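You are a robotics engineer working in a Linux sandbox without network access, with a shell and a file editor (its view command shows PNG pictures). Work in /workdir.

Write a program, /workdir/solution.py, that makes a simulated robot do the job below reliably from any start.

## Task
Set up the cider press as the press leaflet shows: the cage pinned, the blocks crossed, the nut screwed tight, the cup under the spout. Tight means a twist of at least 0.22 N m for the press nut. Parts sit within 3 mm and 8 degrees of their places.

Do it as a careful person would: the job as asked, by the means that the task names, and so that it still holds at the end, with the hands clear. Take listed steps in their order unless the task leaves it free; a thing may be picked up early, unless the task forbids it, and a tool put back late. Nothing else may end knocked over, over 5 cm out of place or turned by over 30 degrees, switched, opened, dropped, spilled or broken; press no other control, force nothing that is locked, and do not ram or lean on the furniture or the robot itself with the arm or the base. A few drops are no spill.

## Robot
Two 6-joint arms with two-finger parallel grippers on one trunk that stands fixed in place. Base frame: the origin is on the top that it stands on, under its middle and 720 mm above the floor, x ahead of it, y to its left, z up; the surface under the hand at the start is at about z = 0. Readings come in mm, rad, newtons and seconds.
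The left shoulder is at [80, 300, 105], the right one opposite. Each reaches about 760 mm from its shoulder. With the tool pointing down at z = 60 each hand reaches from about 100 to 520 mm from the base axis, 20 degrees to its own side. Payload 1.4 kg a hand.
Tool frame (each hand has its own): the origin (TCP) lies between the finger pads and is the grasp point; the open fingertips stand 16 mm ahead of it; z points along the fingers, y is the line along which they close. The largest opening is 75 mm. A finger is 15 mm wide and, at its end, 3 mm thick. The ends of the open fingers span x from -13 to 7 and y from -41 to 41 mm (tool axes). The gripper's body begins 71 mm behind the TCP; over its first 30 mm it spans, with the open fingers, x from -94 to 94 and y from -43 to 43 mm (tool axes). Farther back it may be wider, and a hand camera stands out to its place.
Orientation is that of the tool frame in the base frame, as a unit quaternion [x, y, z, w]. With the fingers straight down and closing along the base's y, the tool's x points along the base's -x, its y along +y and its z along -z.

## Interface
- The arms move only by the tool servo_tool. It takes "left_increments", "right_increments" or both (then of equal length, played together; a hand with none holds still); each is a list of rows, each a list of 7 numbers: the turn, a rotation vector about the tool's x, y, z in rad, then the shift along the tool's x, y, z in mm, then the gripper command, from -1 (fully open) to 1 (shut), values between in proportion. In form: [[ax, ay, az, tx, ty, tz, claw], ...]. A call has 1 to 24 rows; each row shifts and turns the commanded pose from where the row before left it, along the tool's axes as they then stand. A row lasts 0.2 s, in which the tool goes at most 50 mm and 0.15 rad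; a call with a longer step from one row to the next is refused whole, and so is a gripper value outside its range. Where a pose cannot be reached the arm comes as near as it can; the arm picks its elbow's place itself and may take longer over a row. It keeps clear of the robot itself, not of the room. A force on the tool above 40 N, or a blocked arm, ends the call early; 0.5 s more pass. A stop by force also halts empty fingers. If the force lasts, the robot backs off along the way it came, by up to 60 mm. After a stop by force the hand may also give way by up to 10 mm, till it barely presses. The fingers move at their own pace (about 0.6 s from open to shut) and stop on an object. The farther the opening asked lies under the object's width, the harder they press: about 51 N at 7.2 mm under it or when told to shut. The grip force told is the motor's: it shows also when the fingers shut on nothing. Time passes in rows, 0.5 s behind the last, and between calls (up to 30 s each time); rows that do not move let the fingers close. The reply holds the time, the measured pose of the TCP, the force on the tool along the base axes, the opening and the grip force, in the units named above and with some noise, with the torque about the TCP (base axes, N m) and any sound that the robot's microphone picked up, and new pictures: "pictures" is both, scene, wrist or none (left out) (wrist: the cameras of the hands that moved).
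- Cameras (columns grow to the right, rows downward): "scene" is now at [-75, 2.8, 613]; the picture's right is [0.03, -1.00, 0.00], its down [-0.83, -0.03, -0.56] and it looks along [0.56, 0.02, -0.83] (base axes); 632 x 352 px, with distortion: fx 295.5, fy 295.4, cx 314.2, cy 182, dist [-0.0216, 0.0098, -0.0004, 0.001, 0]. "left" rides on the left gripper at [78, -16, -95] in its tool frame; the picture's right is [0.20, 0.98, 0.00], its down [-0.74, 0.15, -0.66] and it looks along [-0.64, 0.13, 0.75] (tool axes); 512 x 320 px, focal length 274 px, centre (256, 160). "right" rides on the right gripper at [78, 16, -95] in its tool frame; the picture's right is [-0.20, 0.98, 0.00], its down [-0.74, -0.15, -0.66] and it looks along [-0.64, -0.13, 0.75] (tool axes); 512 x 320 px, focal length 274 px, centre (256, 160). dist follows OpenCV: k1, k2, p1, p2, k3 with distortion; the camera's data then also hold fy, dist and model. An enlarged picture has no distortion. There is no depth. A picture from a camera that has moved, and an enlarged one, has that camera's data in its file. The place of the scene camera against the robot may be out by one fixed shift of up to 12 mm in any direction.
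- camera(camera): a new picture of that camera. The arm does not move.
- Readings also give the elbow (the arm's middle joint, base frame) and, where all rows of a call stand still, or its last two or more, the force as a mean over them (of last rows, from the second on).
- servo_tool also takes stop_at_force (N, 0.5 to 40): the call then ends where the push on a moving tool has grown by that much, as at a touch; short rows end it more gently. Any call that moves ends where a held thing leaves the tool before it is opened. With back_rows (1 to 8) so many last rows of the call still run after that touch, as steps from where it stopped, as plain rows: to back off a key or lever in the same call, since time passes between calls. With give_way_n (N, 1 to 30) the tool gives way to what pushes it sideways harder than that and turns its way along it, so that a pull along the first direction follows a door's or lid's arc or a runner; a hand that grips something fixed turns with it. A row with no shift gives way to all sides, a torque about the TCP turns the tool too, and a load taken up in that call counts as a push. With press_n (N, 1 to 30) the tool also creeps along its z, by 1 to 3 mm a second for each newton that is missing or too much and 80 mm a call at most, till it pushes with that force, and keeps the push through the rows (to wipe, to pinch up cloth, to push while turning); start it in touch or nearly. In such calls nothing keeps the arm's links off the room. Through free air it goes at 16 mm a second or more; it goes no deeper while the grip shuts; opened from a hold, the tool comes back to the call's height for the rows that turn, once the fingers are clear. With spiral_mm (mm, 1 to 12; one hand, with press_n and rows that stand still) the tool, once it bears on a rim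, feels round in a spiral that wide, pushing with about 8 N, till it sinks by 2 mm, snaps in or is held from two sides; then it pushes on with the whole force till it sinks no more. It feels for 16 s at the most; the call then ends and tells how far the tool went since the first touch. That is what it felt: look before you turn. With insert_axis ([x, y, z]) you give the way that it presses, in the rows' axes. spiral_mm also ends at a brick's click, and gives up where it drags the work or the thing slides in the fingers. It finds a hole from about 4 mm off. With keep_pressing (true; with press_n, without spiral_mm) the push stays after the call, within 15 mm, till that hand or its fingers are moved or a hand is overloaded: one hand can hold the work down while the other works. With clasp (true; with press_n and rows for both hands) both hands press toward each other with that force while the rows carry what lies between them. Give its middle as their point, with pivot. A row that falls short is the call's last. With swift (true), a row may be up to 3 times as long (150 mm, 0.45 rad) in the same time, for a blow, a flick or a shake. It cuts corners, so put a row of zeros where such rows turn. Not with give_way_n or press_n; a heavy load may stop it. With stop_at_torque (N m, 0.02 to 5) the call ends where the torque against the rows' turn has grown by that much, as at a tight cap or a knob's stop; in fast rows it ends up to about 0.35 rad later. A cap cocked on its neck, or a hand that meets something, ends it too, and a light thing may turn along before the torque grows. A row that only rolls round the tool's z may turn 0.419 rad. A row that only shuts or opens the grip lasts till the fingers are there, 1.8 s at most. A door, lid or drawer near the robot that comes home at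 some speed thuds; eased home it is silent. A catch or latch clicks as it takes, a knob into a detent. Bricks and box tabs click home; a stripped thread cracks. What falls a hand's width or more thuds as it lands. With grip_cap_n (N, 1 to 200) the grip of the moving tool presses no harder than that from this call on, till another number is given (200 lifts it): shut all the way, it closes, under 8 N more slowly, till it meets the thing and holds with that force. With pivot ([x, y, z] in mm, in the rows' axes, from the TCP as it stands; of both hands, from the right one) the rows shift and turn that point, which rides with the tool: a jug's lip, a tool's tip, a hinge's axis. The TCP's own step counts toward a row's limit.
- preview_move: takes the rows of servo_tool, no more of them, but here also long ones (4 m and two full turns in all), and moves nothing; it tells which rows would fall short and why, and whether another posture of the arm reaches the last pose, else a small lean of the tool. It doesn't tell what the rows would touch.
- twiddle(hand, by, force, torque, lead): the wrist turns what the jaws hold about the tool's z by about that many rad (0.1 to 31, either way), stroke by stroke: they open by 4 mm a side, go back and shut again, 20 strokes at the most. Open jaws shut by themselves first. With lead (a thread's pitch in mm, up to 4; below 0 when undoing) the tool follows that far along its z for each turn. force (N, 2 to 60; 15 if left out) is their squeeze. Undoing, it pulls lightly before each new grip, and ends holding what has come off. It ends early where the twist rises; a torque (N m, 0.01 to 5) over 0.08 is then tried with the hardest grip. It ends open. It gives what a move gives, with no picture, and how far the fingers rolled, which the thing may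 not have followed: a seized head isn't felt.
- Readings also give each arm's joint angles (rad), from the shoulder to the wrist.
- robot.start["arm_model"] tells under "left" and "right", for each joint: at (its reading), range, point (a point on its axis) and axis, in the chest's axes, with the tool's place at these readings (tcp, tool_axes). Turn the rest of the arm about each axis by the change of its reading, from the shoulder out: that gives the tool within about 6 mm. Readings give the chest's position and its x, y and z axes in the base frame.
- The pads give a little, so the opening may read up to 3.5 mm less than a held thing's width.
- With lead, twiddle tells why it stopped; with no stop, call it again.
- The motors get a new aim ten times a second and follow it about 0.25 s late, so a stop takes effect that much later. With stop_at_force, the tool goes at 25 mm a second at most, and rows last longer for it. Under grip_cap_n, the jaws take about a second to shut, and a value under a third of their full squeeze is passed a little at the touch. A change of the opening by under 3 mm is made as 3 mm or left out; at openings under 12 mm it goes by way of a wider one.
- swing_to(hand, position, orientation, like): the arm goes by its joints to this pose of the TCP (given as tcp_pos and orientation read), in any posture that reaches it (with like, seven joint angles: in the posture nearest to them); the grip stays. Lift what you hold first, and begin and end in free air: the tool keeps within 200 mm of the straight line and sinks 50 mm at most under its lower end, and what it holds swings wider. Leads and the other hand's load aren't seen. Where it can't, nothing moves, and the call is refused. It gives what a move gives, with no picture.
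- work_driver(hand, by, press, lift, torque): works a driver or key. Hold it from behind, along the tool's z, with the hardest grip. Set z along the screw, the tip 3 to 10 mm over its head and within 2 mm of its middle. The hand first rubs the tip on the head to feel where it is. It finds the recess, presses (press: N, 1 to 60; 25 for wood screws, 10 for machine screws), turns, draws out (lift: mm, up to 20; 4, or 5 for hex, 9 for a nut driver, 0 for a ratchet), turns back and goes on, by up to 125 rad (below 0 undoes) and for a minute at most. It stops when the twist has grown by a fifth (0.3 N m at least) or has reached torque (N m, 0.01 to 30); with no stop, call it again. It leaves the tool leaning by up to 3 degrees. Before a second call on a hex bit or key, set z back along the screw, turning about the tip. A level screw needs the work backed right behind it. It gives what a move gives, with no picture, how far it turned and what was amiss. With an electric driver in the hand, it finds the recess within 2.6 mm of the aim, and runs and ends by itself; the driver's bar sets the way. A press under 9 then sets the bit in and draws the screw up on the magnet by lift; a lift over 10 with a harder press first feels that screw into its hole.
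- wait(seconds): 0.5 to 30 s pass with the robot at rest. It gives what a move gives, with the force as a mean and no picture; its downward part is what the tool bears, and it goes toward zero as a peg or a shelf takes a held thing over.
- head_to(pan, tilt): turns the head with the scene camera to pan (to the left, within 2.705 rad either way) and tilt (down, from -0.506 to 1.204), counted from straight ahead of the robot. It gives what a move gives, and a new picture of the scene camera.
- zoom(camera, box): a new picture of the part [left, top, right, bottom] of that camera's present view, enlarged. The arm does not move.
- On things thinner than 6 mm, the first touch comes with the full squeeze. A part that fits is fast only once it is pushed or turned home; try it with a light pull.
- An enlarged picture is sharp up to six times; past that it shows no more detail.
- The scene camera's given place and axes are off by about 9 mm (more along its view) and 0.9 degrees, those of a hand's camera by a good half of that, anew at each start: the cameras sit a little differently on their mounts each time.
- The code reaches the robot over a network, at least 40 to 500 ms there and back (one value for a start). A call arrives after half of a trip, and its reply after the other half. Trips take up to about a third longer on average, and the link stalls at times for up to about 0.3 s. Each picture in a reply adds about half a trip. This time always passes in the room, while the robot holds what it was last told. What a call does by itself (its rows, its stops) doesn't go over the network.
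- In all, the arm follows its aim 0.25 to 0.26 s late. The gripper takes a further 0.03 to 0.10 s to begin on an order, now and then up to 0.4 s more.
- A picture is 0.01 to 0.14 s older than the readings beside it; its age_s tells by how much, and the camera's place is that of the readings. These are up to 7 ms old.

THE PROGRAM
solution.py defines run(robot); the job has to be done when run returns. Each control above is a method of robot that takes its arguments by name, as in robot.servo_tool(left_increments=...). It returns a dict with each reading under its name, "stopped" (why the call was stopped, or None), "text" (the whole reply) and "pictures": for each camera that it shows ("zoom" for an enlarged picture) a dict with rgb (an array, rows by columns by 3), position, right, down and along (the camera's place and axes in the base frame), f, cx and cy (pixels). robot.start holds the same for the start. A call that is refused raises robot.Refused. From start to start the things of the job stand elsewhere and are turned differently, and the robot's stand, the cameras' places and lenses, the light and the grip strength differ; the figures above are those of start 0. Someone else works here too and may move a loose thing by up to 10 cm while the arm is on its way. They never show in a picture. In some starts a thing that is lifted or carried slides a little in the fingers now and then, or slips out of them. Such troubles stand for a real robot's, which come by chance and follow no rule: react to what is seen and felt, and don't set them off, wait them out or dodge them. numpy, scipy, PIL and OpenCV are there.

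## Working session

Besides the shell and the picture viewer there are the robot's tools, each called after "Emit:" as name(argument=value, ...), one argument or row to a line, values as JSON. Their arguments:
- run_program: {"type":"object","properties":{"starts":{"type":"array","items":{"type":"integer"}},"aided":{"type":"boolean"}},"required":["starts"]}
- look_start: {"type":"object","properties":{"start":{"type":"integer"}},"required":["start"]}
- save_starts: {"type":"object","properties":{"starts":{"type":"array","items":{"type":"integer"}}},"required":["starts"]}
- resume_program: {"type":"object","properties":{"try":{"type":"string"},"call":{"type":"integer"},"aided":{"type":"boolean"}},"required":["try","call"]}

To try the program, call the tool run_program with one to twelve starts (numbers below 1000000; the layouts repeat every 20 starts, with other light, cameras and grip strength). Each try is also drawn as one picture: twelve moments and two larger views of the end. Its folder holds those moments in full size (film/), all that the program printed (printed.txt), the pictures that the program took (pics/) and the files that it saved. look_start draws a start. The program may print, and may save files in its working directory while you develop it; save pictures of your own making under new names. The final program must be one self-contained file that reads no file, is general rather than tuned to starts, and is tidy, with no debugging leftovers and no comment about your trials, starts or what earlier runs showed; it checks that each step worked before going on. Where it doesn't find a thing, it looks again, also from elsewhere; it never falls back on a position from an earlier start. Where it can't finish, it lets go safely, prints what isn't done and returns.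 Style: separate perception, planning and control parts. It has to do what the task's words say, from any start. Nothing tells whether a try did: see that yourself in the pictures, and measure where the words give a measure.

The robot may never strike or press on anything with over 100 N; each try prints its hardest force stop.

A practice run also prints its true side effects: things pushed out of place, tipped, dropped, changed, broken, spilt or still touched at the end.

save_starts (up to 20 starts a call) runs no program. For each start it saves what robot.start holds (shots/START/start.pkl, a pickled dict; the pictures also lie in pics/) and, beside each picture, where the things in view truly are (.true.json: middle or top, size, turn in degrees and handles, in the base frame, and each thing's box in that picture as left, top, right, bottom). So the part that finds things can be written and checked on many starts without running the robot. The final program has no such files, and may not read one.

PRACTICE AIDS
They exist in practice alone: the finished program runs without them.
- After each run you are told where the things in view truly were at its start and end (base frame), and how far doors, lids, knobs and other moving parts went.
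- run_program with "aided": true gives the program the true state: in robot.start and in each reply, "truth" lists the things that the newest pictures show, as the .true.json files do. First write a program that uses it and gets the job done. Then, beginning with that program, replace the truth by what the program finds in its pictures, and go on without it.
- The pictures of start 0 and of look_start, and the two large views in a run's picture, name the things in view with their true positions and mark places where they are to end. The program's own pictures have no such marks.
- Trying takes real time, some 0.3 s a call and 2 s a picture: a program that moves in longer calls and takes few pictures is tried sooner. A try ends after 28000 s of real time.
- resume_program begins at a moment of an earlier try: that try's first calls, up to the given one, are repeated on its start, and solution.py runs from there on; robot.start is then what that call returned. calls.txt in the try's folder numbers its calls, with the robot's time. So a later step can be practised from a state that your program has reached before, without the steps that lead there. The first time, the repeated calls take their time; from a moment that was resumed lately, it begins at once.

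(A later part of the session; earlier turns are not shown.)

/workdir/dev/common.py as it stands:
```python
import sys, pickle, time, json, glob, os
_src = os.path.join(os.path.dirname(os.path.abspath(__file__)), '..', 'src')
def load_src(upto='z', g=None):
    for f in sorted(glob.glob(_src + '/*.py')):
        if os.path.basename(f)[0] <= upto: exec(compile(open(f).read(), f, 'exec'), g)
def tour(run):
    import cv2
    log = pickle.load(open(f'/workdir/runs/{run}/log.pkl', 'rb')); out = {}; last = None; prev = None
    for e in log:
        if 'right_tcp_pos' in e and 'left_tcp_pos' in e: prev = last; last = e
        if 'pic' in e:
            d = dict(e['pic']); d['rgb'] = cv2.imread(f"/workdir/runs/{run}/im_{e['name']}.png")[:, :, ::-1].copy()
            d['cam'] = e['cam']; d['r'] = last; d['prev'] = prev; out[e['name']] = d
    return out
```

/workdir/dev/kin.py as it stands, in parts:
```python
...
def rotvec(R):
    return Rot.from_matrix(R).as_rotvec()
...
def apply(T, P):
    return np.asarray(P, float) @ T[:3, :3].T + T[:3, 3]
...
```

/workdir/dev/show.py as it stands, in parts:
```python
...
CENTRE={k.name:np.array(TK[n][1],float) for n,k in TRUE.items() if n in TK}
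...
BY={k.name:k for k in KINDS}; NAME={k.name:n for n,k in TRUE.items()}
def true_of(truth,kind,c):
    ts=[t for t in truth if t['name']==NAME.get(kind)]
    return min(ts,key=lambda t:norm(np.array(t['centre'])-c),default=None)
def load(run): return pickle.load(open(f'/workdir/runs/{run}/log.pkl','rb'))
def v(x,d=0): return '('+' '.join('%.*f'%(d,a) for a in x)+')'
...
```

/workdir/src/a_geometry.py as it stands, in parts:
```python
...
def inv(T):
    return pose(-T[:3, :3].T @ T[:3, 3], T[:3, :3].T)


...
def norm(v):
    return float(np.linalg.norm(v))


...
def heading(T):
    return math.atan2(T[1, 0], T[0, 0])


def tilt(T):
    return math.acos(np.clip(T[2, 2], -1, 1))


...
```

```bash
cd /workdir && export OMP_NUM_THREADS=1 OPENBLAS_NUM_THREADS=1 && python3 dev/show.py 012_start54 214 276 | cut -c1-200
```

```text
214 camera lid* (-2.7 -2.7 1.2) t1/1
 214>lower 
215 t336 r n19 d365.1 (339.8 -155.5 203.2) F(-1 -2 -1) g14.6 
216 camera pres (-4.2 -1.3 0.8) low- (-5.1 -1.3 -0.2) high (-4.4 -0.2 -0.1) lid* (-3.0 -0.6 0.6)
217 zoom pres (-4.2 -1.3 0.8) low- (-5.0 -1.2 -0.2) high (-4.4 -0.3 -0.1) lid* (-2.9 -0.5 0.8)
218 t338 r n2 d4.1 (339.2 -153.0 200.9) F(0 -0 0) g14.6 
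219 camera pres (-4.2 -1.2 0.8) low- (-5.0 -1.3 -0.2) high (-4.3 -0.2 -0.1) lid* (-3.7 -1.0 0.4)
220 zoom pres (-4.2 -1.2 0.8) low- (-5.0 -1.2 -0.2) high (-4.3 -0.2 -0.1) lid* (-3.7 -0.9 0.4)
221 t342 r n10 d32.6 (321.7 -151.0 169.9) F(2 0 1) g14.6 stop_at_f=18.0 
222 camera pres (-4.2 -1.2 0.8) low- (-5.0 -1.3 -0.3) high (-4.3 -0.2 -0.1) lid* (-3.9 -0.5 1.1) t1/1
223 zoom pres (-4.2 -1.2 0.8) low- (-5.0 -1.4 -0.2) high (-4.4 -0.2 -0.1) lid* (-4.0 -0.4 1.1) t1/1
224 t345 r n2 d4.3 (322.8 -152.5 173.3) F(-3 0 -3) g14.6 
225 camera pres (-4.2 -1.2 0.8) low- (-4.8 -1.5 -0.3) high (-4.3 -0.2 -0.2) lid* (-3.2 -0.8 0.6)
226 zoom pres (-4.2 -1.2 0.8) low- (-5.0 -1.5 -0.3) high (-4.4 -0.2 -0.1) lid* (-3.4 -0.6 0.5)
227 t347 r n1 d1.6 (322.6 -152.3 173.4) F(-3 -3 -3) g14.6 
228 t348 r n1 d1.0 (323.3 -154.8 173.8) F(5 4 4) g14.6 
229 t349 r n1 d1.0 (323.5 -155.0 173.5) F(-3 -1 -3) g14.6 
230 t350 r n1 d1.2 (322.7 -153.5 173.4) F(-0 -0 -1) g14.6 
231 t352 r n6 d17.7 (323.3 -154.0 166.5) F(1 1 6) g14.6 stop_at_f=18.0 
232 camera pres (-4.2 -1.2 0.8) low- (-4.9 -1.6 -0.3) high (-4.4 -0.1 -0.2) lid* (-2.9 -0.5 -0.1) t1/2
233 zoom pres (-4.2 -1.2 0.8) low- (-4.9 -1.5 -0.3) high (-4.4 -0.2 -0.2) lid* (-2.9 -0.4 0.9) t1/2 
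234 t355 r n2 d7.7 (322.8 -154.4 166.3) F(-4 -2 -4) g14.6 
235 t357 r n8 d38.0 (339.8 -151.1 198.7) F(-2 -0 -2) g14.6 
236 camera pres (-4.3 -1.7 0.8) low- (-4.9 -1.9 -0.3) high (-4.3 -0.7 -0.2) lid* (-3.6 -1.5 0.4)
237 zoom pres (-4.4 -1.2 0.8) low- (-5.0 -1.3 -0.3) high (-4.4 -0.2 -0.2) lid* (-3.7 -0.8 0.3)
238 t360 r n2 d3.4 (340.3 -152.9 200.5) F(-1 0 -0) g14.6 
239 camera pres (-4.5 -1.2 0.8) low- (-4.9 -1.3 -0.3) high (-4.3 -0.1 -0.2) lid* (-3.6 -0.9 1.1) t0/1
240 zoom pres (-4.5 -1.1 0.8) low- (-5.0 -1.2 -0.3) high (-4.3 -0.2 -0.2) lid* (-3.6 -0.8 1.1) t0/1
241 t364 r n10 d32.5 (324.5 -155.0 171.4) F(2 1 2) g14.6 stop_at_f=18.0 
242 camera pres (-4.6 -1.0 0.8) low- (-5.1 -1.1 -0.3) high (-4.4 -0.0 -0.2) lid* (-4.3 -0.3 1.1) t1/1
243 zoom pres (-4.5 -1.1 0.8) low- (-5.0 -1.3 -0.3) high (-4.4 -0.2 -0.2) lid* (-4.2 -0.3 1.2) t1/1
244 t367 r n2 d3.5 (322.0 -153.8 173.0) F(6 2 4) g14.6 
245 t368 r n1 d0.9 (321.7 -153.1 173.2) F(-0 -0 -1) g14.6 
246 camera pres (-4.6 -1.1 0.8) low- (-5.0 -1.3 -0.3) high (-4.4 -0.1 -0.2) lid* (-4.0 -1.3 0.3) t1/1
247 zoom pres (-4.5 -1.1 0.8) low- (-5.0 -1.3 -0.3) high (-4.5 -0.2 -0.2) lid* (-4.0 -1.2 0.3) t1/1
248 t370 r n1 d1.1 (321.5 -152.4 173.9) F(3 2 2) g14.6 
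249 t371 r n1 d0.9 (321.6 -152.3 173.6) F(0 -1 -1) g14.6 
250 t373 r n6 d18.2 (322.4 -151.7 165.5) F(3 0 7) g14.6 stop_at_f=18.0 
251 camera pres (-4.5 -1.1 0.8) low- (-5.0 -1.5 -0.3) high (-4.4 -0.1 -0.3) lid* (-3.6 -1.0 0.8) t1/2
252 zoom pres (-4.5 -1.1 0.8) low- (-4.9 -1.4 -0.3) high (-4.5 -0.2 -0.3) lid* (-3.7 -0.9 0.8) t1/2 
253 t376 r n2 d7.8 (322.1 -151.3 165.7) F(-1 -2 0) g14.6 
254 t378 r n8 d38.9 (340.5 -151.2 198.9) F(-5 -2 -6) g14.6 
255 camera pres (-4.5 -1.1 0.8) low- (-4.8 -1.6 -0.3) high (-4.4 -0.3 -0.3) lid* (-3.6 -1.2 0.3) t1/1
256 zoom pres (-4.6 -0.8 0.8) low- (-5.0 -1.3 -0.3) high (-4.4 -0.1 -0.3) lid* (-3.5 -0.7 0.4) t1/1
257 t381 r n3 d3.5 (340.0 -153.5 199.8) F(-1 -0 -0) g14.6 
258 camera pres (-4.7 -0.8 0.8) low- (-4.9 -1.4 -0.4) high (-4.3 -0.1 -0.3) lid* (-3.6 -0.6 -0.1) t1/1
259 zoom pres (-4.7 -0.8 0.8) low- (-4.9 -1.3 -0.4) high (-4.3 -0.2 -0.3) lid* (-3.5 -0.5 0.0) t1/1
260 t385 r n10 d31.7 (325.1 -155.5 173.1) F(1 -1 0) g14.6 stop_at_f=18.0 
261 camera pres (-4.7 -0.8 0.8) low- (-5.0 -1.2 -0.4) high (-4.3 -0.0 -0.3) lid* (-3.9 -0.2 0.6) t1/1
262 zoom pres (-4.6 -0.9 0.8) low- (-5.0 -1.3 -0.4) high (-4.4 -0.2 -0.3) lid* (-4.0 -0.4 0.6) t1/1
263 t388 r n2 d3.5 (320.6 -153.2 171.9) F(2 0 1) g14.6 
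264 t389 r n1 d1.9 (321.2 -152.9 173.3) F(1 0 -0) g14.6 
265 t390 r n1 d1.1 (321.7 -153.5 173.4) F(-2 0 -2) g14.6 
266 camera pres (-4.6 -0.9 0.8) low- (-5.0 -1.4 -0.4) high (-4.4 -0.1 -0.3) lid* (-3.4 -0.9 0.8)
267 zoom pres (-4.6 -0.9 0.8) low- (-5.0 -1.3 -0.4) high (-4.5 -0.2 -0.3) lid* (-3.5 -0.8 0.8)
268 t392 r n1 d1.3 (321.6 -152.9 173.7) F(-2 -1 -1) g14.6 
269 t393 r n1 d0.9 (322.8 -152.7 173.8) F(-2 -1 -0) g14.6 
270 t395 r n6 d18.2 (324.2 -152.2 166.2) F(0 1 7) g14.6 stop_at_f=18.0 
271 camera pres (-4.6 -0.9 0.8) low- (-4.9 -1.5 -0.4) high (-4.4 -0.1 -0.3) lid* (-3.5 -0.7 0.5) t1/1
272 zoom pres (-4.6 -0.9 0.8) low- (-4.9 -1.5 -0.4) high (-4.4 -0.2 -0.3) lid* (-3.5 -0.6 0.5) t1/1 
273 t398 r n2 d8.0 (324.0 -151.8 166.5) F(-2 -1 -1) g14.6 
274 t400 r n8 d37.3 (341.1 -151.1 198.9) F(-2 -0 -2) g14.6 
 274!lower lid does not go into its place
 274>recover 
 274>withdraw left
 274>withdraw right
275 t402 r n5 d35.5 (332.4 -157.2 228.6) F(4 4 3) g14.6 
 275>set_down lid
 275>lower 
276 t407 r n18 d374.4 (233.7 -460.1 74.0) F(-0 0 1) g14.6 
```

```bash
cd /workdir && export OMP_NUM_THREADS=1 OPENBLAS_NUM_THREADS=1 && cat > dev/rel.py <<'EOF'
"""rel.py RUN kind calls..: estimated (and true) poses in the press's frame"""
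import sys; sys.path.insert(0,'/workdir/dev')
exec(open('/workdir/dev/show.py').read().split("if __name__")[0])
LOG,EV=load(sys.argv[1]); names=sys.argv[2].split(',')
for c in map(int,sys.argv[3:]):
    e=[e for e in EV if e['tag']=='op' and e['call']<=c][-1]; P=next(T for n,T,*_ in e['after'] if n=='press'); tr=LOG[e['call']][2].get('truth',[])
    tp=next((t for t in tr if t['name']=='cider press'),None); out=[]
    for n,T,h,*_ in e['after']:
        X=inv(P)@T
        if any(k in n for k in names) and norm(X[:2,3])<120:
            t=true_of(tr,n,apply(T,CENTRE[n]))
            out.append('%s%s o%s h%.1f t%.1f | true c%s y%.0f t%d z%s'%(n[:4],'*'*bool(h),v(X[:3,3],1),np.degrees(heading(X)),np.degrees(tilt(X)),v(np.array(t['centre'])-np.array(tp['centre'])*[1,1,0]-[12,0,0]) if t and tp else '',t['yaw'] if t else 0,t['tilt'] if t else 0,v(t['foot_top_z']) if t else ''))
    print(e['call'],'\n    '.join(out))
EOF
python3 dev/rel.py 012_start54 half,lid 230 233 249 252 269 272 318 322 326 331 | cut -c1-150; python3 dev/show.py 012_start54 305 331 | cut -c1-170
```

```text
226 high o(-2.0 -0.0 50.1) h179.6 t0.1 | true c(-2 -34 93) y-90 t0 z(50 135)
    low- o(-1.7 -0.2 50.0) h-0.5 t0.1 | true c(-1 33 93) y-90 t0 z(50 135)
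    lid* o(-0.3 1.4 142.1) h-90.1 t0.1 | true c(31 1 157) y-90 t0 z(141 173)
233 high o(-2.0 -0.0 50.1) h179.6 t0.1 | true c(-2 -34 93) y-90 t0 z(50 135)
    low- o(-1.6 -0.3 50.0) h-0.5 t0.1 | true c(-1 33 93) y-90 t0 z(50 135)
    lid* o(1.6 -0.3 134.8) h-90.0 t1.5 | true c(32 -1 150) y-90 t2 z(134 167)
247 high o(-1.7 -0.2 50.0) h179.6 t0.1 | true c(-2 -34 93) y-90 t0 z(50 135)
    low- o(-1.4 -0.3 50.0) h-0.3 t0.1 | true c(-1 33 93) y-90 t0 z(50 135)
    lid* o(-0.8 -0.3 142.2) h-90.0 t0.4 | true c(31 0 157) y-90 t1 z(141 173)
252 high o(-1.8 -0.2 50.0) h179.7 t0.1 | true c(-2 -34 93) y-90 t0 z(50 135)
    low- o(-1.3 -0.4 50.0) h-0.3 t0.1 | true c(-1 33 93) y-90 t0 z(50 135)
    lid* o(1.1 1.2 133.6) h-89.9 t1.8 | true c(32 1 149) y-90 t2 z(132 167)
267 high o(-1.6 -0.4 49.9) h179.7 t0.1 | true c(-2 -34 93) y-90 t0 z(50 135)
    low- o(-1.3 -0.4 49.9) h-0.2 t0.1 | true c(-1 33 93) y-90 t0 z(50 135)
    lid* o(-1.1 -0.1 142.5) h-89.9 t0.1 | true c(30 0 157) y-90 t0 z(141 173)
272 high o(-1.6 -0.3 49.9) h179.8 t0.1 | true c(-2 -34 93) y-90 t0 z(50 135)
    low- o(-1.3 -0.6 49.9) h-0.2 t0.1 | true c(-1 33 93) y-90 t0 z(50 135)
    lid* o(2.3 1.4 134.5) h-90.0 t1.4 | true c(33 1 150) y-90 t1 z(133 167)
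318 high o(-1.5 -0.2 49.8) h179.5 t0.1 | true c(-2 -34 93) y-90 t0 z(50 135)
    low- o(-0.9 -0.4 49.8) h-0.4 t0.1 | true c(-1 33 93) y-90 t0 z(50 135)
    lid* o(0.6 1.4 124.2) h-90.2 t0.4 | true c(31 2 139) y-90 t1 z(123 155)
322 high o(-1.5 -0.2 49.8) h179.6 t0.1 | true c(-2 -34 93) y-90 t0 z(50 135)
    low- o(-1.0 -0.2 49.8) h-0.5 t0.1 | true c(-1 33 93) y-90 t0 z(50 135)
    lid* o(0.6 0.4 114.0) h-90.1 t0.1 | true c(32 0 129) y-90 t0 z(113 144)
326 high o(-1.2 -0.4 49.8) h179.6 t0.2 | true c(-2 -34 93) y-90 t0 z(50 135)
    low- o(-1.0 -0.2 49.8) h-0.4 t0.1 | true c(-1 33 93) y-90 t0 z(50 135)
    lid o(0.9 0.5 109.3) h-90.1 t0.2 | true c(32 0 124) y-90 t0 z(108 140)
330 high o(-1.6 -0.3 49.8) h179.6 t0.2 | true c(-2 -34 93) y-90 t0 z(50 135)
    low- o(-1.4 -0.2 49.8) h-0.5 t0.1 | true c(-1 33 93) y-90 t0 z(50 135)
    lid o(0.7 0.6 109.0) h-90.1 t0.3 | true c(32 0 124) y-90 t0 z(108 139)
305 camera lid* (-3.8 -2.8 1.0)
 305>lower 
306 t450 r n19 d365.2 (339.8 -153.3 205.1) F(3 2 1) g14.6 
307 camera pres (-4.8 -1.3 0.8) low- (-5.1 -1.6 -0.4) high (-4.7 -0.4 -0.4) lid* (-3.9 -0.8 0.2)
308 zoom pres (-4.8 -1.2 0.8) low- (-5.1 -1.5 -0.4) high (-4.7 -0.4 -0.4) lid* (-3.9 -0.7 0.5)
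309 t452 r n2 d3.2 (337.8 -153.0 201.3) F(2 -0 1) g14.6 
310 t455 r n9 d30.6 (322.8 -154.3 175.7) F(2 0 0) g14.6 stop_at_f=18.0 
311 camera pres (-4.9 -1.3 0.8) low- (-5.1 -1.5 -0.4) high (-4.8 -0.3 -0.4) lid* (-3.4 -1.1 1.1) t1/1
312 zoom pres (-4.8 -1.3 0.8) low- (-5.1 -1.5 -0.4) high (-4.8 -0.5 -0.4) lid* (-3.5 -1.1 1.2) t1/1
313 t458 r n2 d1.4 (321.8 -154.1 174.9) F(2 1 1) g14.6 
314 t460 r n6 d17.6 (321.3 -151.5 157.3) F(3 -0 1) g14.6 stop_at_f=18.0 
315 camera pres (-4.9 -1.3 0.8) low- (-5.0 -1.6 -0.4) high (-4.7 -0.4 -0.4) lid* (-4.1 -1.1 0.6) t0/1
316 zoom pres (-4.9 -1.3 0.8) low- (-5.2 -1.5 -0.4) high (-4.8 -0.4 -0.4) lid* (-4.2 -1.1 0.6) t0/1
317 t462 r n1 d2.3 (322.6 -152.7 157.6) F(5 3 3) g14.6 
318 camera pres (-4.9 -1.3 0.8) low- (-4.9 -1.7 -0.5) high (-4.7 -0.4 -0.4) lid* (-3.3 -1.8 0.7) t0/1
319 zoom pres (-4.9 -1.3 0.8) low- (-5.1 -1.6 -0.5) high (-4.8 -0.4 -0.4) lid* (-3.5 -1.6 0.6) t0/1
320 t464 r n1 d1.5 (322.6 -154.2 158.0) F(-0 -0 1) g14.6 
321 t466 r n4 d11.5 (322.7 -153.9 146.8) F(-0 1 0) g14.6 stop_at_f=18.0 
322 camera pres (-4.9 -1.4 0.8) low- (-5.0 -1.6 -0.5) high (-4.6 -0.4 -0.5) lid* (-4.4 -0.8 0.4)
323 zoom pres (-4.9 -1.4 0.8) low- (-5.1 -1.6 -0.5) high (-4.5 -0.6 -0.5) lid* (-4.6 -0.9 0.3)
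 323>land lid
324 t469 r n2 d5.2 (323.3 -153.6 141.9) F(2 0 3) g14.6 stop_at_f=18.0 
325 camera pres (-5.0 -1.4 0.8) low- (-4.9 -1.5 -0.5) high (-4.4 -0.6 -0.5) lid* (-4.0 -0.8 0.7)
326 zoom pres (-4.9 -1.4 0.8) low- (-5.1 -1.6 -0.5) high (-4.4 -0.6 -0.5) lid* (-4.2 -0.7 0.6) 
 326>let_go lid
327 t472 r n1 d0.0 (323.4 -153.9 141.9) F(1 1 1) g20.6 
328 t475 r n11 d65.6 (315.6 -157.7 207.6) F(-2 -2 -2) g20.6  
329 camera pres (-5.0 -1.4 0.8) low- (-5.4 -1.6 -0.5) high (-4.6 -0.5 -0.5) lid (-4.4 -0.6 0.6)
330 zoom pres (-5.0 -1.4 0.8) low- (-5.4 -1.7 -0.5) high (-4.8 -0.6 -0.5) lid (-4.5 -0.7 0.5)
 330>review 
331 t480 r n13 d268.2 (366.0 -298.7 410.5) F(1 2 -2) g20.6 
```

```bash
cd /workdir && export OMP_NUM_THREADS=1 OPENBLAS_NUM_THREADS=1 && python3 dev/show.py 012_start48 264 345 | grep -v "^ *[0-9]* camera pres" | sed -e 's/pres ([^)]*) low-?* ([^)]*) high?* ([^)]*)//' | cut -c1-150;  python3 dev/rel.py 012_start48 half,lid 255 280 325 334 | cut -c1-150
```

```text
264 camera lid* (-25.8 -9.6 2.5) t1/1
 264>lower 
265 t478 r n22 d392.6 (208.9 -160.3 238.8) F(2 -3 -4) g14.4 
266 t480 r n5 d46.8 (224.5 -143.6 200.7) F(-2 -2 -5) g14.4 
268 zoom  lid (-7.0 -11.7 0.7) lid* (-7.5 -7.7 2.2) t1/1
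269 t483 r n2 d4.3 (226.3 -142.8 202.9) F(0 -0 0) g14.4 
271 zoom  lid (-7.1 -11.6 0.7) lid* (-7.7 -7.9 1.8)
272 t488 r n10 d31.6 (245.3 -142.2 179.2) F(-1 1 1) g14.4 stop_at_f=18.0 
274 zoom  lid (-7.0 -11.6 0.7) lid* (-8.1 -8.5 1.5) t1/1
275 t491 r n2 d2.2 (245.7 -143.9 176.1) F(-0 1 1) g14.4 
276 t494 r n6 d16.8 (244.3 -143.3 159.6) F(2 3 3) g14.4 stop_at_f=18.0 
278 zoom  lid (-7.0 -11.5 0.7) lid* (-7.9 -8.2 1.9)
279 t497 r n4 d11.2 (244.9 -142.7 149.8) F(0 1 1) g14.4 stop_at_f=18.0 
281 zoom  lid (-7.0 -11.6 0.8) lid*? (-1.9 -11.8 7.0) t22/0
282 t505 r n23 d2.7 (250.3 -147.4 152.2) F(-2 0 2) g14.4 
283 t508 r n12 d1.3 (253.8 -148.1 152.9) F(-2 0 2) g14.8 
284 t510 r n3 d9.6 (253.6 -147.6 154.1) F(4 1 2) g14.8 
285 t513 r n12 d54.8 (231.3 -146.2 199.8) F(0 0 -2) g14.8 
287 zoom  lid (-7.7 -12.4 0.8) lid* (-8.2 -7.3 1.8) t14/14
288 t520 r n19 d6.2 (227.1 -141.5 208.8) F(1 0 1) g14.4 
289 t521 r n2 d3.9 (229.5 -142.7 205.7) F(1 -1 0) g14.4 
291 zoom  lid (-7.8 -12.6 0.8) lid* (-8.0 -7.6 2.0)
292 t526 r n10 d33.4 (247.6 -144.1 179.3) F(-1 -0 -0) g14.4 stop_at_f=18.0 
294 zoom  lid (-7.9 -12.6 0.8) lid* (-7.6 -8.2 1.8) t0/1
295 t529 r n1 d2.0 (248.4 -144.9 175.6) F(-1 1 0) g14.4 
296 t530 r n1 d1.8 (248.9 -145.9 175.8) F(-2 0 -1) g14.4 
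297 t532 r n1 d1.8 (248.9 -144.4 178.6) F(-2 -3 -5) g14.4 
298 t534 r n6 d18.5 (248.2 -145.2 160.9) F(1 1 1) g14.4 stop_at_f=18.0 
300 zoom  lid (-7.9 -12.5 1.0) lid* (-8.1 -8.2 1.5)
301 t538 r n4 d11.8 (247.7 -144.9 148.9) F(1 1 2) g14.4 stop_at_f=18.0 
303 zoom  lid (-7.9 -12.7 1.0) lid* (-8.4 -7.9 1.7)
 303>land lid
304 t541 r n2 d4.7 (247.3 -144.1 145.2) F(2 2 3) g14.4 stop_at_f=18.0 
306 zoom  lid (-7.9 -12.8 1.1) lid* (-21.3 -15.5 -7.6) t12/0
307 t549 r n23 d4.5 (248.9 -143.2 147.6) F(0 1 0) g14.4 
308 t555 r n23 d2.2 (247.3 -138.9 145.4) F(-1 -1 -1) g14.4 
309 t560 r n23 d2.2 (246.5 -135.4 144.4) F(-0 1 1) g14.4 
310 t566 r n23 d2.2 (246.4 -131.9 143.9) F(-4 0 -1) g14.4 
311 t571 r n23 d2.2 (246.2 -128.1 142.9) F(-3 1 2) g14.4 
312 t575 r n14 d5.3 (246.4 -126.7 142.2) F(-3 2 7) g14.4 
314 zoom  lid? (-4.8 1.1 1.1) lid* (-23.4 -2.6 -8.2) t11/8
315 t583 r n23 d9.0 (245.5 -127.1 143.0) F(-5 3 3) g14.4 
316 t588 r n23 d9.1 (245.1 -128.2 143.1) F(-7 5 8) g14.8 
317 t591 r n8 d5.1 (245.2 -128.2 142.8) F(-9 6 13) g14.8 
319 zoom  lid (-3.1 1.1 8.4) t12/0 lid* (-18.5 -7.2 -14.1) t6/12
320 t598 r n23 d11.9 (244.8 -129.1 142.7) F(-10 5 11) g14.8 
321 t602 r n10 d5.7 (244.5 -129.8 141.9) F(-14 7 13) g14.8 
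 321>let_go lid
322 t603 r n1 d0.0 (268.3 -149.0 138.5) F(-2 3 2) g31.1 
323 t607 r n13 d75.5 (249.5 -134.2 202.4) F(0 -0 -1) g30.7   
325 zoom  lid? (-4.0 2.2 8.4) t12/0 lid? (-16.1 -6.1 -8.6) t4/0
 325!do near lid does not show in its place
 325>recover 
 325>withdraw left
 325>withdraw right
326 t610 r n5 d27.1 (242.9 -146.0 227.6) F(-1 5 5) g30.7 
327 t614 r n11 d275.2 (366.0 -283.0 423.0) F(0 1 -0) g30.7 
328 zoom 
329 zoom 
330 zoom 
331 zoom 
332 zoom 
333 zoom 
334 zoom 
 334>review 
335 zoom  pin (-6.3 -15.2 -1.4) pin (-7.9 -6.3 0.7) lid (-5.5 -2.2 2.1) t2/0 lid? (-15.9 -6.2 -8.6) t4/0  
 335>do far lid
 335>adjust far lid lid
 335>take lid right 0.0
336 t625 r n13 d270.2 (327.4 -152.9 210.1) F(3 1 3) g30.7 
337 camera lid (-4.5 -2.7 0.4)
338 t628 r n6 d43.0 (322.8 -153.1 168.6) F(2 1 2) g30.7 
339 camera lid? (-4.5 -2.7 0.4)
340 zoom lid (-4.4 -3.1 0.4)
341 t631 r n2 d2.7 (324.6 -152.7 165.6) F(-3 -0 -1) g30.7 
342 t634 r n8 d22.7 (325.2 -151.1 157.4) F(-2 -2 7) g30.7 stop_at_f=18.0 
 342!take fingers did not get to lid
 342>recover 
 342>withdraw left
 342>withdraw right
343 t635 r n2 d13.7 (325.1 -151.6 158.8) F(4 2 5) g30.7 
344 t638 r n6 d41.3 (324.2 -152.6 194.1) F(0 -0 -1) g30.7 
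345 t641 r n13 d285.3 (363.0 -284.5 429.4) F(2 1 5) g30.7 

254 high o(-0.3 -0.2 49.8) h-180.0 t0.2 | true c(0 -33 93) y-90 t0 z(50 135)
    low- o(-0.4 -0.7 49.8) h-0.4 t0.1 | true c(0 33 93) y-90 t0 z(50 135)
    lid o(0.8 0.4 108.5) h-90.2 t0.7 | true c(32 0 124) y-90 t0 z(108 139)
280 high o(-0.2 -0.4 49.7) h179.9 t0.2 | true c(0 -33 93) y-90 t0 z(50 135)
    low- o(-0.4 -0.5 50.0) h-0.2 t0.0 | true c(0 33 93) y-90 t0 z(50 135)
    lid* o(8.6 -12.1 132.7) h74.9 t21.9 | true c(-31 0 129) y90 t0 z(114 145)
    lid o(0.8 0.7 108.7) h-90.3 t0.4 | true c(32 0 124) y-90 t0 z(108 139)
325 high o(-1.3 0.3 49.7) h179.9 t0.2 | true c(-2 -33 93) y-90 t0 z(50 135)
    low- o(-0.9 1.1 50.2) h0.1 t0.0 | true c(-1 34 93) y-90 t0 z(50 135)
    lid o(-8.6 12.9 98.4) h90.8 t3.6 | true c(-31 9 124) y69 t0 z(108 139)
    lid o(-0.4 -2.7 123.2) h-85.8 t12.1 | true c(30 -14 124) y-115 t0 z(108 139)
334 high o(-1.2 0.2 49.7) h179.9 t0.2 | true c(-2 -33 93) y-90 t0 z(50 135)
    low- o(-1.0 1.0 50.2) h-0.0 t0.0 | true c(-1 34 93) y-90 t0 z(50 135)
    lid o(-8.6 12.9 98.4) h90.9 t3.6 | true c(-31 9 124) y69 t0 z(108 139)
    lid o(-0.4 -2.7 123.2) h-85.9 t12.1 | true c(30 -14 124) y-115 t0 z(108 139)
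```

```bash
cd /workdir && export OMP_NUM_THREADS=1 OPENBLAS_NUM_THREADS=1 && ls -d runs/*/pics 2>/dev/null | wc -l; python3 dev/show.py 012_start52 299 332 | sed -e 's/pres ([^)]*) low-?* ([^)]*) high?* ([^)]*)//' | cut -c1-150;  python3 dev/rel.py 012_start52 half,lid 309 315 320 327 | cut -c1-150
```

```text
1
299 camera lid* (4.7 2.0 1.4) t1/1
 299>lower 
300 t377 r n20 d255.6 (239.2 -162.8 195.5) F(-1 -1 -5) g14.8 
301 camera  lid (10.6 3.6 0.1) lid* (10.3 2.0 1.7) t1/1
302 zoom  lid (10.7 3.6 0.1) lid* (10.2 2.1 1.7) t1/1
303 t378 r n1 d2.0 (240.9 -163.4 195.6) F(-1 2 1) g14.8 
304 t381 r n10 d33.0 (256.5 -162.1 168.4) F(0 1 1) g14.8 stop_at_f=18.0 
305 camera  lid (10.7 3.6 0.1) lid* (9.5 2.1 1.5)
306 zoom  lid (10.7 3.6 0.1) lid* (9.5 2.0 1.6)
307 t382 r n1 d1.8 (256.8 -164.2 164.7) F(0 2 1) g14.8 
308 t383 r n1 d1.9 (257.4 -163.3 164.8) F(0 -1 -2) g14.8 
309 t384 r n1 d1.7 (258.2 -163.5 165.7) F(0 -0 -2) g14.8 
310 t386 r n6 d16.7 (256.6 -163.4 151.8) F(2 2 3) g14.8 stop_at_f=18.0 
311 camera  lid? (10.8 3.6 0.1) lid* (9.4 2.7 1.8) t1/1
312 zoom  lid (10.8 3.6 0.1) lid* (9.6 2.7 1.8) t1/1
313 t387 r n2 d2.6 (255.9 -161.8 149.0) F(1 -0 1) g14.8 
314 t388 r n1 d1.1 (256.3 -162.9 149.5) F(-0 1 1) g14.8 
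315 t389 r n4 d11.3 (257.5 -162.6 138.6) F(1 0 0) g14.8 stop_at_f=18.0 
316 camera  lid (10.7 3.6 0.2) lid* (7.9 1.8 1.3) t13/0
317 zoom  lid (11.0 3.5 0.2) lid*? (7.9 1.8 1.3) t13/0
318 t394 r n18 d3.8 (254.5 -163.3 135.9) F(-1 -1 2) g14.8 
319 t395 r n2 d1.1 (254.6 -163.1 135.7) F(-2 -1 2) g14.8 
320 camera  lid? (10.0 2.5 0.2) lid* (8.4 2.4 1.4) t0/11
321 zoom  lid (9.9 2.5 0.2) lid* (12.4 2.9 1.5) t0/11
322 t397 r n3 d2.9 (254.9 -163.8 135.6) F(-3 0 2) g14.8 
323 t398 r n2 d2.4 (254.6 -163.3 135.4) F(-0 1 -0) g14.8 
324 t399 r n2 d2.2 (253.6 -162.2 135.5) F(0 -1 -0) g14.8 
325 t400 r n2 d1.7 (252.1 -162.5 135.2) F(2 -4 -4) g14.8 
326 camera  lid? (9.9 2.5 0.3) lid* (11.9 2.8 1.8) t1/10
327 zoom  lid (10.2 2.3 0.2) lid* (12.6 3.1 1.8) t0/10
328 t402 r n2 d1.6 (251.3 -162.9 134.9) F(-0 -1 -1) g14.8 
 328!lower lid has slid in fingers
 328>recover 
 328>withdraw left
 328>withdraw right
329 t403 r n2 d6.6 (251.5 -161.4 135.1) F(1 -0 2) g14.8 
330 t404 r n6 d39.8 (252.2 -162.1 174.0) F(0 -1 -1) g14.8 
 330>set_down lid
 330>lower 
331 t410 r n21 d307.3 (253.0 -439.2 275.4) F(0 -0 2) g14.8 
332 t412 r n10 d211.3 (253.7 -436.8 64.5) F(-1 -0 -1) g14.8 

306 low- o(-0.2 0.9 50.1) h-0.1 t0.1 | true c(0 34 93) y-90 t0 z(50 135)
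    lid o(1.2 -0.3 108.7) h-90.1 t0.2 | true c(32 -1 124) y-90 t0 z(108 139)
    lid* o(-1.0 1.1 143.7) h90.1 t0.2 | true c(-32 1 158) y90 t0 z(142 174)
    high o(-0.2 1.2 50.1) h179.8 t0.1 | true c(0 -32 93) y-90 t0 z(50 135)
312 low- o(-0.3 0.9 50.2) h-0.1 t0.1 | true c(0 34 93) y-90 t0 z(50 135)
    lid o(1.2 -0.2 108.7) h-90.1 t0.2 | true c(32 -1 124) y-90 t0 z(108 139)
    lid* o(-1.0 -0.2 126.6) h89.9 t0.5 | true c(-32 -1 141) y90 t1 z(125 157)
    high o(-0.2 1.3 50.1) h179.9 t0.1 | true c(0 -32 93) y-90 t0 z(50 135)
320 low- o(-0.3 1.2 50.1) h-0.1 t0.1 | true c(0 34 93) y-90 t0 z(50 135)
    lid o(1.3 -0.2 108.9) h-90.3 t0.2 | true c(33 0 124) y-90 t0 z(108 139)
    lid* o(-1.8 -0.3 114.7) h90.1 t0.5 | true c(-32 -1 129) y91 t11 z(106 152)
    high o(-0.5 1.6 50.2) h179.9 t0.1 | true c(0 -32 93) y-90 t0 z(50 135)
327 low- o(-0.3 1.0 50.2) h-0.1 t0.1 | true c(0 34 93) y-90 t0 z(50 135)
    lid o(1.6 -0.4 108.9) h-90.3 t0.2 | true c(33 0 124) y-89 t0 z(108 139)
    lid* o(0.4 1.7 114.0) h90.5 t0.4 | true c(-34 0 128) y93 t10 z(106 151)
    high o(-0.3 1.4 50.2) h179.8 t0.2 | true c(0 -32 93) y-90 t0 z(50 135)
```

```bash
cd /workdir && export OMP_NUM_THREADS=1 OPENBLAS_NUM_THREADS=1 && cat > dev/leaps.py <<'EOF'
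"""leaps.py RUNS..: pictures that moved a held thing's estimate by much; and whether that brought it nearer the truth"""
import sys; sys.path.insert(0,'/workdir/dev')
exec(open('/workdir/dev/show.py').read().split("if __name__")[0])
for run in sys.argv[1:]:
    LOG,EV=load(run); out=[]
    for e in EV:
        if e['tag']=='op' and e['op']=='observe':
            for (n,A,h,*_),(n2,B,*_) in zip(e['before'],e['after']):
                P=[(a[1],b[1]) for a,b in zip(e['before'],e['after']) if a[0]=='press']
                if not h or not P: continue
                hull=BY[n].shape.hull; d=np.sqrt(((apply(inv(P[0][0])@A,hull)-apply(inv(P[0][1])@B,hull))**2).sum(1).mean())
                ang=np.degrees(norm(rotvec((inv(A)@B)[:3,:3])))
                tr=LOG[e['call']][2].get('truth',[]); t=true_of(tr,n,apply(A,CENTRE[n])); tp=next((t for t in tr if t['name']=='cider press'),None)
                if t and (ang>5 or d>5):
                    errs=[apply(X,CENTRE[n])-t['centre']-((apply(Pp,CENTRE['press'])-tp['centre']) if tp else 0) for X,Pp in zip((A,B),P[0])]
                    out.append('%d%s %s d%.0f a%.0f err %.0f>%.0f tilt %.0f>%.0f/%d z%.0f'%(e['call'],e['args'][0]['picture'][0],n[:4],d,ang,norm(errs[0]),norm(errs[1]),np.degrees(tilt(A)),np.degrees(tilt(B)),t['tilt'],t['centre'][2]))
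    print(run); print('   '+'\n   '.join(o for o in out if not (float(o.split()[3][1:])<=5 and float(o.split()[5].split('>')[1])<float(o.split()[5].split('>')[0]))))
EOF
python3 dev/leaps.py $(ls runs | grep -E '^01[12]') 2>&1 | cut -c1-200
```

```text
011_start20
   82r low- d6 a2 err 4>4 tilt 3>2/1 z94
   296r low- d16 a8 err 25>17 tilt 1>6/6 z128
011_start21
   
011_start25
   
011_start26
   288r lid d8 a17 err 1>5 tilt 1>18/0 z128
011_start30
   
011_start38
   
012_start40
   
012_start42
   
012_start43
   
012_start48
   280r lid d17 a26 err 1>8 tilt 0>22/0 z129
   286r lid d10 a14 err 8>3 tilt 1>14/14 z178
   305r lid d17 a23 err 1>13 tilt 0>16/0 z124
   306s lid d22 a19 err 13>17 tilt 16>12/0 z124
   313r lid d12 a7 err 17>25 tilt 3>9/8 z128
   314s lid d10 a6 err 25>19 tilt 9>11/8 z128
   318r lid d6 a1 err 19>19 tilt 6>6/12 z130
   389r lid d8 a18 err 2>6 tilt 1>19/2 z127
   390s lid d9 a11 err 6>7 tilt 19>19/2 z127
012_start52
   316r lid d5 a13 err 2>2 tilt 0>13/0 z128
   333r lid d5 a10 err 8>4 tilt 1>10/10 z57
012_start54
   501s bloc d14 a2 err 1>15 tilt 1>2/0 z196
```

```bash
cd /workdir && export OMP_NUM_THREADS=1 OPENBLAS_NUM_THREADS=1 && ls -d runs/*/pics; python3 dev/show.py 012_start54 495 512 | sed -e 's/pres ([^)]*)//' | cut -c1-150; python3 dev/show.py 012_start48 683 800 | sed -e 's/pres ([^)]*)//' | grep -v "^[0-9]* zoom *$" | cut -c1-150
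```

```text
runs/002_start1/pics
495 camera bloc* (-4.5 -2.9 0.6)
 495>lower 
496 t749 r n14 d236.2 (336.9 -171.1 212.6) F(-4 2 -3) g21.1 
497 camera  bloc* (-3.7 -0.4 0.0) t3/1
498 zoom  bloc* (-3.6 -0.3 -0.1) t1/1
499 t751 r n2 d4.5 (338.7 -166.7 209.2) F(2 -0 -0) g21.1 
500 camera  bloc* (-4.3 -0.4 0.4)
501 zoom  bloc* (6.0 -3.1 -9.4) t2/0
502 t754 r n5 d14.1 (332.0 -164.9 217.4) F(-4 -1 -4) g21.1 
503 t755 r n1 d2.6 (330.2 -164.4 219.9) F(-2 1 -3) g21.1 
504 camera  bloc* (-3.4 -0.1 0.6) t1/3
505 zoom  bloc* (-3.3 0.0 0.4) t1/3
506 t758 r n5 d13.9 (337.0 -166.9 211.5) F(1 -0 1) g21.1 
507 t760 r n1 d2.2 (337.6 -166.4 209.1) F(-4 0 -2) g21.1 
508 t761 r n1 d1.7 (339.7 -168.3 209.5) F(-1 0 -1) g21.1 
509 t763 r n8 d22.9 (325.9 -168.1 190.6) F(2 0 0) g21.1 stop_at_f=18.0 
510 camera  bloc* (-3.3 -0.6 0.0) t1/3
511 zoom  bloc* (-3.4 -0.6 -0.0) t1/3
512 t766 r n3 d1.5 (325.3 -168.3 192.1) F(1 1 0) g21.1 

 683>do washer
 683>take washer right 3.1
684 t1228 r n21 d587.9 (283.5 203.9 165.9) F(-1 -4 -2) g50.7 
685 t1230 r n5 d128.6 (187.1 253.7 102.0) F(-2 -4 -1) g50.7 
686 camera wash (14.6 -4.1 -3.9) t23/34
687 t1234 r n8 d54.5 (165.5 281.6 59.2) F(-3 -8 -1) g50.7 
688 camera wash? (14.6 -4.1 -3.9) t23/34
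689 zoom wash? (14.6 -4.1 -3.9) t23/34
 689!take washer does not show before fingers
 689>recover 
 689>withdraw left
 689>withdraw right
690 t1237 r n6 d40.5 (164.4 280.7 94.3) F(0 -5 -1) g50.7 
691 t1244 r n22 d514.1 (443.1 -27.7 360.6) F(2 2 2) g50.7 
692 t1248 r n14 d302.7 (366.1 -281.8 428.2) F(0 0 4) g50.7 
 699>review 
 700>do washer
 700>take washer left 4.0 via
701 t1260 l n15 d370.5 (174.2 269.0 90.0) F(0 1 1) g51.1 
702 camera wash (14.9 -3.9 -3.8) t25/34
703 t1263 l n6 d42.3 (173.0 269.0 49.7) F(-0 -1 0) g51.1 
704 camera wash (15.4 -4.8 -0.3) t36/34
 704!take there is no room for fingers at washer
 704>recover 
 704>withdraw left
705 t1266 l n6 d40.0 (173.1 267.8 86.7) F(-2 2 -4) g51.1 
 705>withdraw right
706 t1271 l n15 d372.5 (355.8 312.6 392.1) F(1 2 5) g51.1 
 713>review 
 714>do washer
 714>look_again washer
 714>look_for washer
722 t1289 l n20 d326.6 (186.3 145.6 112.2) F(4 -2 3) g51.1 
723 camera wash (13.6 -5.5 1.0) t36/34
 723>drag washer left
724 t1301 l n22 d147.1 (165.4 259.7 175.2) F(1 3 -0) g0.0 
725 t1305 l n16 d129.0 (172.8 271.8 48.5) F(-2 1 0) g0.0 
726 camera wash (14.2 -4.8 -0.1) t35/34
727 zoom wash (14.2 -4.8 -0.2) t35/34
728 t1308 l n2 d4.3 (174.1 274.3 46.9) F(1 -0 1) g0.0 
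729 t1309 l n1 d1.1 (173.6 275.5 46.4) F(-1 -1 -2) g0.0 
730 t1310 l n1 d1.3 (174.5 275.1 46.5) F(-1 0 -2) g0.0 
731 t1313 l n6 d19.2 (176.5 275.6 30.9) F(-0 -0 3) g0.0 
732 t1314 l n2 d3.9 (173.9 275.4 28.9) F(2 5 11) g0.0 
733 t1315 l n1 d1.5 (173.3 275.1 28.3) F(-0 2 5) g0.0 
734 t1317 l n2 d1.5 (173.7 275.4 28.3) F(-1 -0 6) g0.0 
735 t1318 l n1 d1.2 (173.5 275.3 28.1) F(-1 1 7) g0.0 
736 t1320 l n23 d93.3 (169.4 277.6 29.3) F(-2 -1 2) g0.0 stop_at_f=18.0 STOP stopped in row 5 (left hand): the force on the tool changed by as much as
737 t1322 l n6 d29.9 (172.3 277.6 55.5) F(0 0 -2) g0.0 
738 camera wash (14.5 -3.6 1.9) t34/23
739 zoom wash (14.4 -4.9 0.7) t34/23
 739>drag washer left
740 t1332 l n22 d96.1 (168.9 278.0 150.7) F(-1 -0 -2) g0.0 
741 t1335 l n10 d99.3 (178.1 271.8 57.8) F(-3 -1 -1) g0.0 
742 camera wash (14.4 -5.0 0.9) t33/23
743 zoom wash (14.2 -4.8 1.0) t32/23
744 t1338 l n3 d5.0 (176.4 273.1 54.0) F(0 1 1) g0.0 
745 t1339 l n1 d1.0 (175.7 274.3 53.6) F(5 1 0) g0.0 
746 t1342 l n7 d19.4 (173.5 273.5 39.8) F(-0 -0 8) g0.0 
747 t1343 l n3 d6.0 (171.3 273.5 38.5) F(0 -0 9) g0.0 
748 t1348 l n16 d56.7 (140.2 231.0 30.8) F(2 3 10) g0.0 stop_at_f=18.0  
749 t1351 l n11 d71.1 (158.3 230.6 86.5) F(0 -1 -0) g0.0 
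750 camera wash (12.2 -4.1 9.5) t31/0
751 zoom wash (9.5 -6.2 8.5) t29/0 
 751>take washer right 2.7
752 t1358 l n17 d410.9 (358.0 312.1 390.8) F(1 -2 1) g0.0 
753 t1364 r n21 d501.1 (271.5 86.1 112.0) F(4 6 2) g50.7 
754 t1365 r n2 d25.5 (252.0 94.7 95.0) F(2 4 2) g50.7 
755 camera wash? (9.5 -6.2 8.5) t29/0
756 t1371 r n22 d172.1 (117.0 202.1 93.9) F(-1 -3 -2) g50.7 
757 t1373 r n2 d10.3 (114.8 212.1 96.9) F(0 3 2) g50.7 
758 camera wash (9.4 -3.9 3.7) t2/0
759 t1377 r n16 d49.7 (118.1 235.8 75.0) F(-5 -13 -3) g50.7 
760 camera wash (11.0 -3.1 2.1) t4/0
 760!take there is no room for fingers at washer
 760>recover 
 760>withdraw left
 760>withdraw right
761 t1380 r n7 d18.6 (113.4 225.0 84.7) F(-2 -7 -2) g50.7 
762 t1383 r n6 d40.2 (110.8 224.6 122.8) F(3 8 0) g50.7 
763 t1388 r n20 d683.4 (366.7 -284.0 425.7) F(2 1 5) g50.7 
 770>review 
 771>do washer
 771>take washer left 3.4 via
772 t1400 l n15 d408.2 (147.0 235.4 92.1) F(2 1 0) g50.7 
773 camera wash (11.7 -2.8 1.9) t4/0
774 t1403 l n7 d46.6 (134.6 234.0 46.2) F(1 1 1) g50.7 
775 camera wash (11.8 -3.0 1.9) t2/0
776 t1406 l n3 d4.3 (135.9 233.6 44.8) F(-2 -0 -0) g50.7 
777 t1407 l n2 d2.8 (138.8 232.9 46.3) F(-1 0 -1) g50.7 
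778 t1410 l n8 d23.1 (141.0 232.8 26.3) F(-0 -1 1) g50.7 stop_at_f=18.0 
779 t1411 l n2 d3.8 (139.1 233.3 23.0) F(-0 1 1) g50.7 
780 t1413 l n1 d0.0 (139.5 233.0 23.0) F(1 -1 1) g34.8 grip_cap_=200.0 
781 t1415 l n6 d30.5 (138.9 233.9 50.7) F(-2 -1 -3) g34.8 stop_at_f=None 
782 camera wash* (11.3 -2.9 1.7)
 782>lower 
783 t1420 l n12 d228.9 (300.0 73.1 54.0) F(-5 3 -1) g34.8 
784 camera wash* (2.2 -12.9 -0.1) t1/1
785 zoom wash* (2.6 -11.8 0.2) t0/1
786 t1423 l n2 d3.8 (300.5 69.8 51.5) F(-1 1 -1) g34.8 
787 camera wash* (1.5 -11.7 0.1) t0/2
788 zoom wash* (1.9 -11.5 0.4) t0/2
 788>land washer
789 t1427 l n9 d29.1 (301.6 67.5 23.9) F(-0 -0 0) g34.8 stop_at_f=18.0 
790 t1428 l n2 d1.3 (301.8 67.8 23.0) F(0 0 1) g34.8 
791 camera wash* (2.1 -11.8 1.0) t1/1
792 zoom wash* (2.2 -11.9 1.4) t2/1 
 792>let_go washer
793 t1431 l n1 d0.0 (301.7 67.3 23.3) F(-1 1 0) g51.1 
794 t1435 l n11 d66.0 (308.0 69.2 82.7) F(0 -1 -1) g51.1 
795 camera wash (3.0 -11.5 1.3) t3/0
796 zoom wash (2.5 -11.7 0.9) t3/0 
 796>take washer right 1.5
797 t1441 l n16 d422.1 (357.8 312.9 394.6) F(1 -1 -1) g51.1 
798 t1445 r n15 d527.7 (280.6 58.4 89.9) F(2 1 3) g50.7 
799 camera wash (2.6 -11.7 0.7) t3/0
800 t1448 r n6 d43.5 (289.8 73.0 50.2) F(0 -1 2) g50.7 
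```

```bash
cd /workdir && export OMP_NUM_THREADS=1 OPENBLAS_NUM_THREADS=1 && cat dev/placed.py; python3 dev/placed.py 012_start40 012_start42 012_start48 012_start52 012_start54 2>&1 | cut -c1-330
```

```text
"""placed.py RUNS..: for each step the estimate and the truth against the nominal place, after letting go and at the end; later true moves"""
from show import *
steps=leaflet_steps(); rows={}
for run in sys.argv[1:]:
    LOG,EV=load(run); press=None; seen={}; hist=[]
    for i,(n,kw,r) in enumerate(LOG):
        for t in r.get('truth',[]):
            if t['name']=='cider press': press=pose(np.array(t['centre'])*[1,1,0],rz(np.radians(t['yaw']+90)))@pose([12,0,0])
        for k,s in enumerate(steps):
            c=apply(s.place,CENTRE[s.kind.name]); t=press is not None and true_of(r.get('truth',[]),s.kind.name,apply(press,c))
            if t and norm(apply(inv(press),t['centre'])-c)<12: seen[k]=apply(inv(press),t['centre'])-c
        hist.append(dict(seen))
    ops=[e for e in EV if e['tag']=='op']; done={}
    def est(k,call):
        e=[e for e in ops if e['call']<=call][-1]; P=[x[1] for x in e['after'] if x[0]=='press'][0]; s=steps[k]; c=apply(s.place,CENTRE[s.kind.name])
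        return min((apply(inv(P)@x[1],CENTRE[x[0]])-c for x in e['after'] if x[0]==s.kind.name),key=norm)
    for e in EV:
        if e['tag']=='<do':
            for k,s in enumerate(steps):
                if s.name==e['label'] and k not in done and k in hist[e['call']]: done[k]=e['call']
    for k,c in done.items():
        moves=[i for i in range(c+1,len(hist)) if k in hist[i] and norm((hist[i][k]-hist[i-1][k])[:2])>0.5 and norm((hist[i][k]-hist[c][k])[:2])>1.5][:2]
        rows.setdefault(k,[]).append((run[-3:].lstrip('rt'),est(k,c),hist[c][k],est(k,len(LOG)),hist[-1][k],moves))
for k in sorted(rows):
    R=rows[k]; D=np.array([r[1]-r[2] for r in R]); E=np.array([r[3]-r[4] for r in R])
    print('%-26s'%steps[k].name[4:],'true mean',v(np.mean([r[2] for r in R],0),1),'est-true',v(D.mean(0),1),'sd',v(D.std(0),1),'end',v(E.mean(0),1),v(E.std(0),1))
    print('     ',' '.join('%s:%s>%s%s'%(r[0],v(r[2][:2],0),v(r[4][:2],0),r[5] or '') for r in R))
low-eyed cage half         true mean (-0.4 0.2 0.0) est-true (-0.3 -0.2 -0.6) sd (0.2 0.1 0.1) end (-0.1 -0.5 -0.5) (0.2 0.2 0.1)
      40:(0 0)>(-1 1) 42:(-1 0)>(-1 0) 48:(0 0)>(-2 2)[285, 307] 52:(0 1)>(0 1) 54:(-1 0)>(-1 0)
high-eyed cage half        true mean (-0.6 0.0 0.0) est-true (-0.4 0.5 -0.3) sd (0.1 0.2 0.1) end (0.0 0.0 -0.6) (0.3 0.2 0.1)
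      40:(-1 1)>(-1 1) 42:(0 -1)>(-1 0) 48:(0 0)>(-1 0)[285] 52:(0 1)>(0 1) 54:(-2 -1)>(-2 0)
far locking pin            true mean (-1.4 0.2 0.6) est-true (0.6 -0.2 -0.4) sd (0.3 0.3 0.2) end (1.1 -0.3 -1.6) (0.5 0.2 0.8)
      40:(-2 1)>(-2 0) 42:(-2 0)>(-2 0) 48:(-1 0)>(-2 0)[285] 52:(-1 1)>(-1 1) 54:(-2 -1)>(-2 -1)
locking pin by the spout   true mean (-0.0 0.8 0.6) est-true (-0.9 0.1 -0.0) sd (0.3 0.2 0.2) end (-0.5 -0.1 -0.1) (0.4 0.3 0.3)
      40:(-0 2)>(-0 2) 42:(-0 0)>(-1 0) 48:(1 0)>(-1 1)[285, 311] 52:(1 1)>(1 1) 54:(-1 1)>(-1 1)
far lid                    true mean (0.3 -0.4 0.1) est-true (0.3 0.3 0.7) sd (0.3 0.3 0.2) end (0.0 0.3 1.2) (0.4 0.6 0.4)
      40:(0 -1)>(0 -1) 42:(0 -0)>(0 -0) 48:(0 -0)>(0 1)[308, 309] 52:(0 -1)>(1 -0) 54:(0 -0)>(0 -0)
near lid                   true mean (-0.5 1.6 0.9) est-true (-1.8 0.7 -1.2) sd (4.0 1.0 4.1) end (-0.3 -0.3 1.3) (0.7 0.4 0.4)
      40:(1 -1)>(1 -1) 42:(-0 -1)>(-1 -1) 48:(1 9)>(2 -2)[365, 368] 52:(-3 -0)>(1 -1)[380, 383] 54:(-0 1)>(-1 1)
left lower block           true mean (0.2 -0.6 0.4) est-true (-0.1 0.0 0.8) sd (0.4 0.3 0.6) end (0.0 0.1 -0.2) (0.6 0.3 0.2)
      40:(0 -2)>(1 1)[339, 342] 42:(-1 -1)>(-1 -2) 48:(1 1)>(1 1) 52:(1 0)>(0 0) 54:(0 -1)>(-1 -2)
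right lower block          true mean (-0.8 0.2 0.4) est-true (0.1 0.0 0.3) sd (0.7 0.4 0.4) end (0.3 -0.1 -0.3) (0.4 0.5 0.1)
      40:(0 2)>(0 1) 42:(-1 -1)>(-1 -1) 48:(0 -1)>(0 -1) 52:(-2 0)>(-1 -1) 54:(-1 1)>(-1 1)
far upper block            true mean (-0.4 -0.2 0.4) est-true (0.2 0.1 -0.1) sd (0.1 0.3 0.3) end (0.5 0.2 -0.7) (0.2 0.3 0.2)
      40:(0 -1)>(0 -2) 42:(-1 1)>(-1 1) 48:(-1 0)>(-1 0) 52:(0 -1)>(0 -1) 54:(0 0)>(-1 0)
near upper block           true mean (0.0 0.2 0.4) est-true (-0.1 -0.2 0.1) sd (0.3 0.4 0.2) end (-0.1 -0.0 -0.3) (0.3 0.3 0.1)
      40:(0 0)>(0 0) 42:(0 0)>(0 -1) 48:(0 1)>(0 1) 52:(0 0)>(0 0) 54:(0 0)>(0 -1)
thrust plate               true mean (0.6 -0.6 0.4) est-true (-1.0 0.6 1.3) sd (0.4 0.4 0.2) end (-0.4 0.4 0.4) (0.4 0.2 0.1)
      40:(0 -1)>(1 -1) 42:(0 0)>(-1 -1) 48:(1 -1)>(1 -1) 52:(1 -1)>(1 -1) 54:(1 0)>(0 -1)
washer                     true mean (0.6 0.0 0.4) est-true (-0.7 0.2 0.3) sd (0.2 0.3 0.3) end (-0.3 0.7 -0.0) (0.1 0.8 0.1)
      40:(1 0)>(1 0) 42:(0 0)>(-1 0) 48:(1 1)>(1 -1)[964] 52:(0 0)>(-1 0) 54:(1 -1)>(0 -1)
press nut                  true mean (0.0 0.0 -0.7) est-true (-0.5 0.1 0.7) sd (0.1 0.1 0.1) end (-0.1 0.2 0.4) (0.5 0.3 1.0)
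      40:(0 0)>(0 0) 42:(0 0)>(0 0) 48:(0 0)>(0 0) 52:(0 0)>(0 0) 54:(0 0)>(0 0)
cup                        true mean (2.2 0.2 0.0) est-true (-2.4 -0.6 0.9) sd (1.9 0.5 0.6) end (-0.7 -0.7 0.0) (0.6 0.3 0.1)
      40:(0 0)>(0 0) 42:(2 0)>(2 0) 52:(0 1)>(0 1) 54:(6 0)>(-2 1)[884, 885]
```

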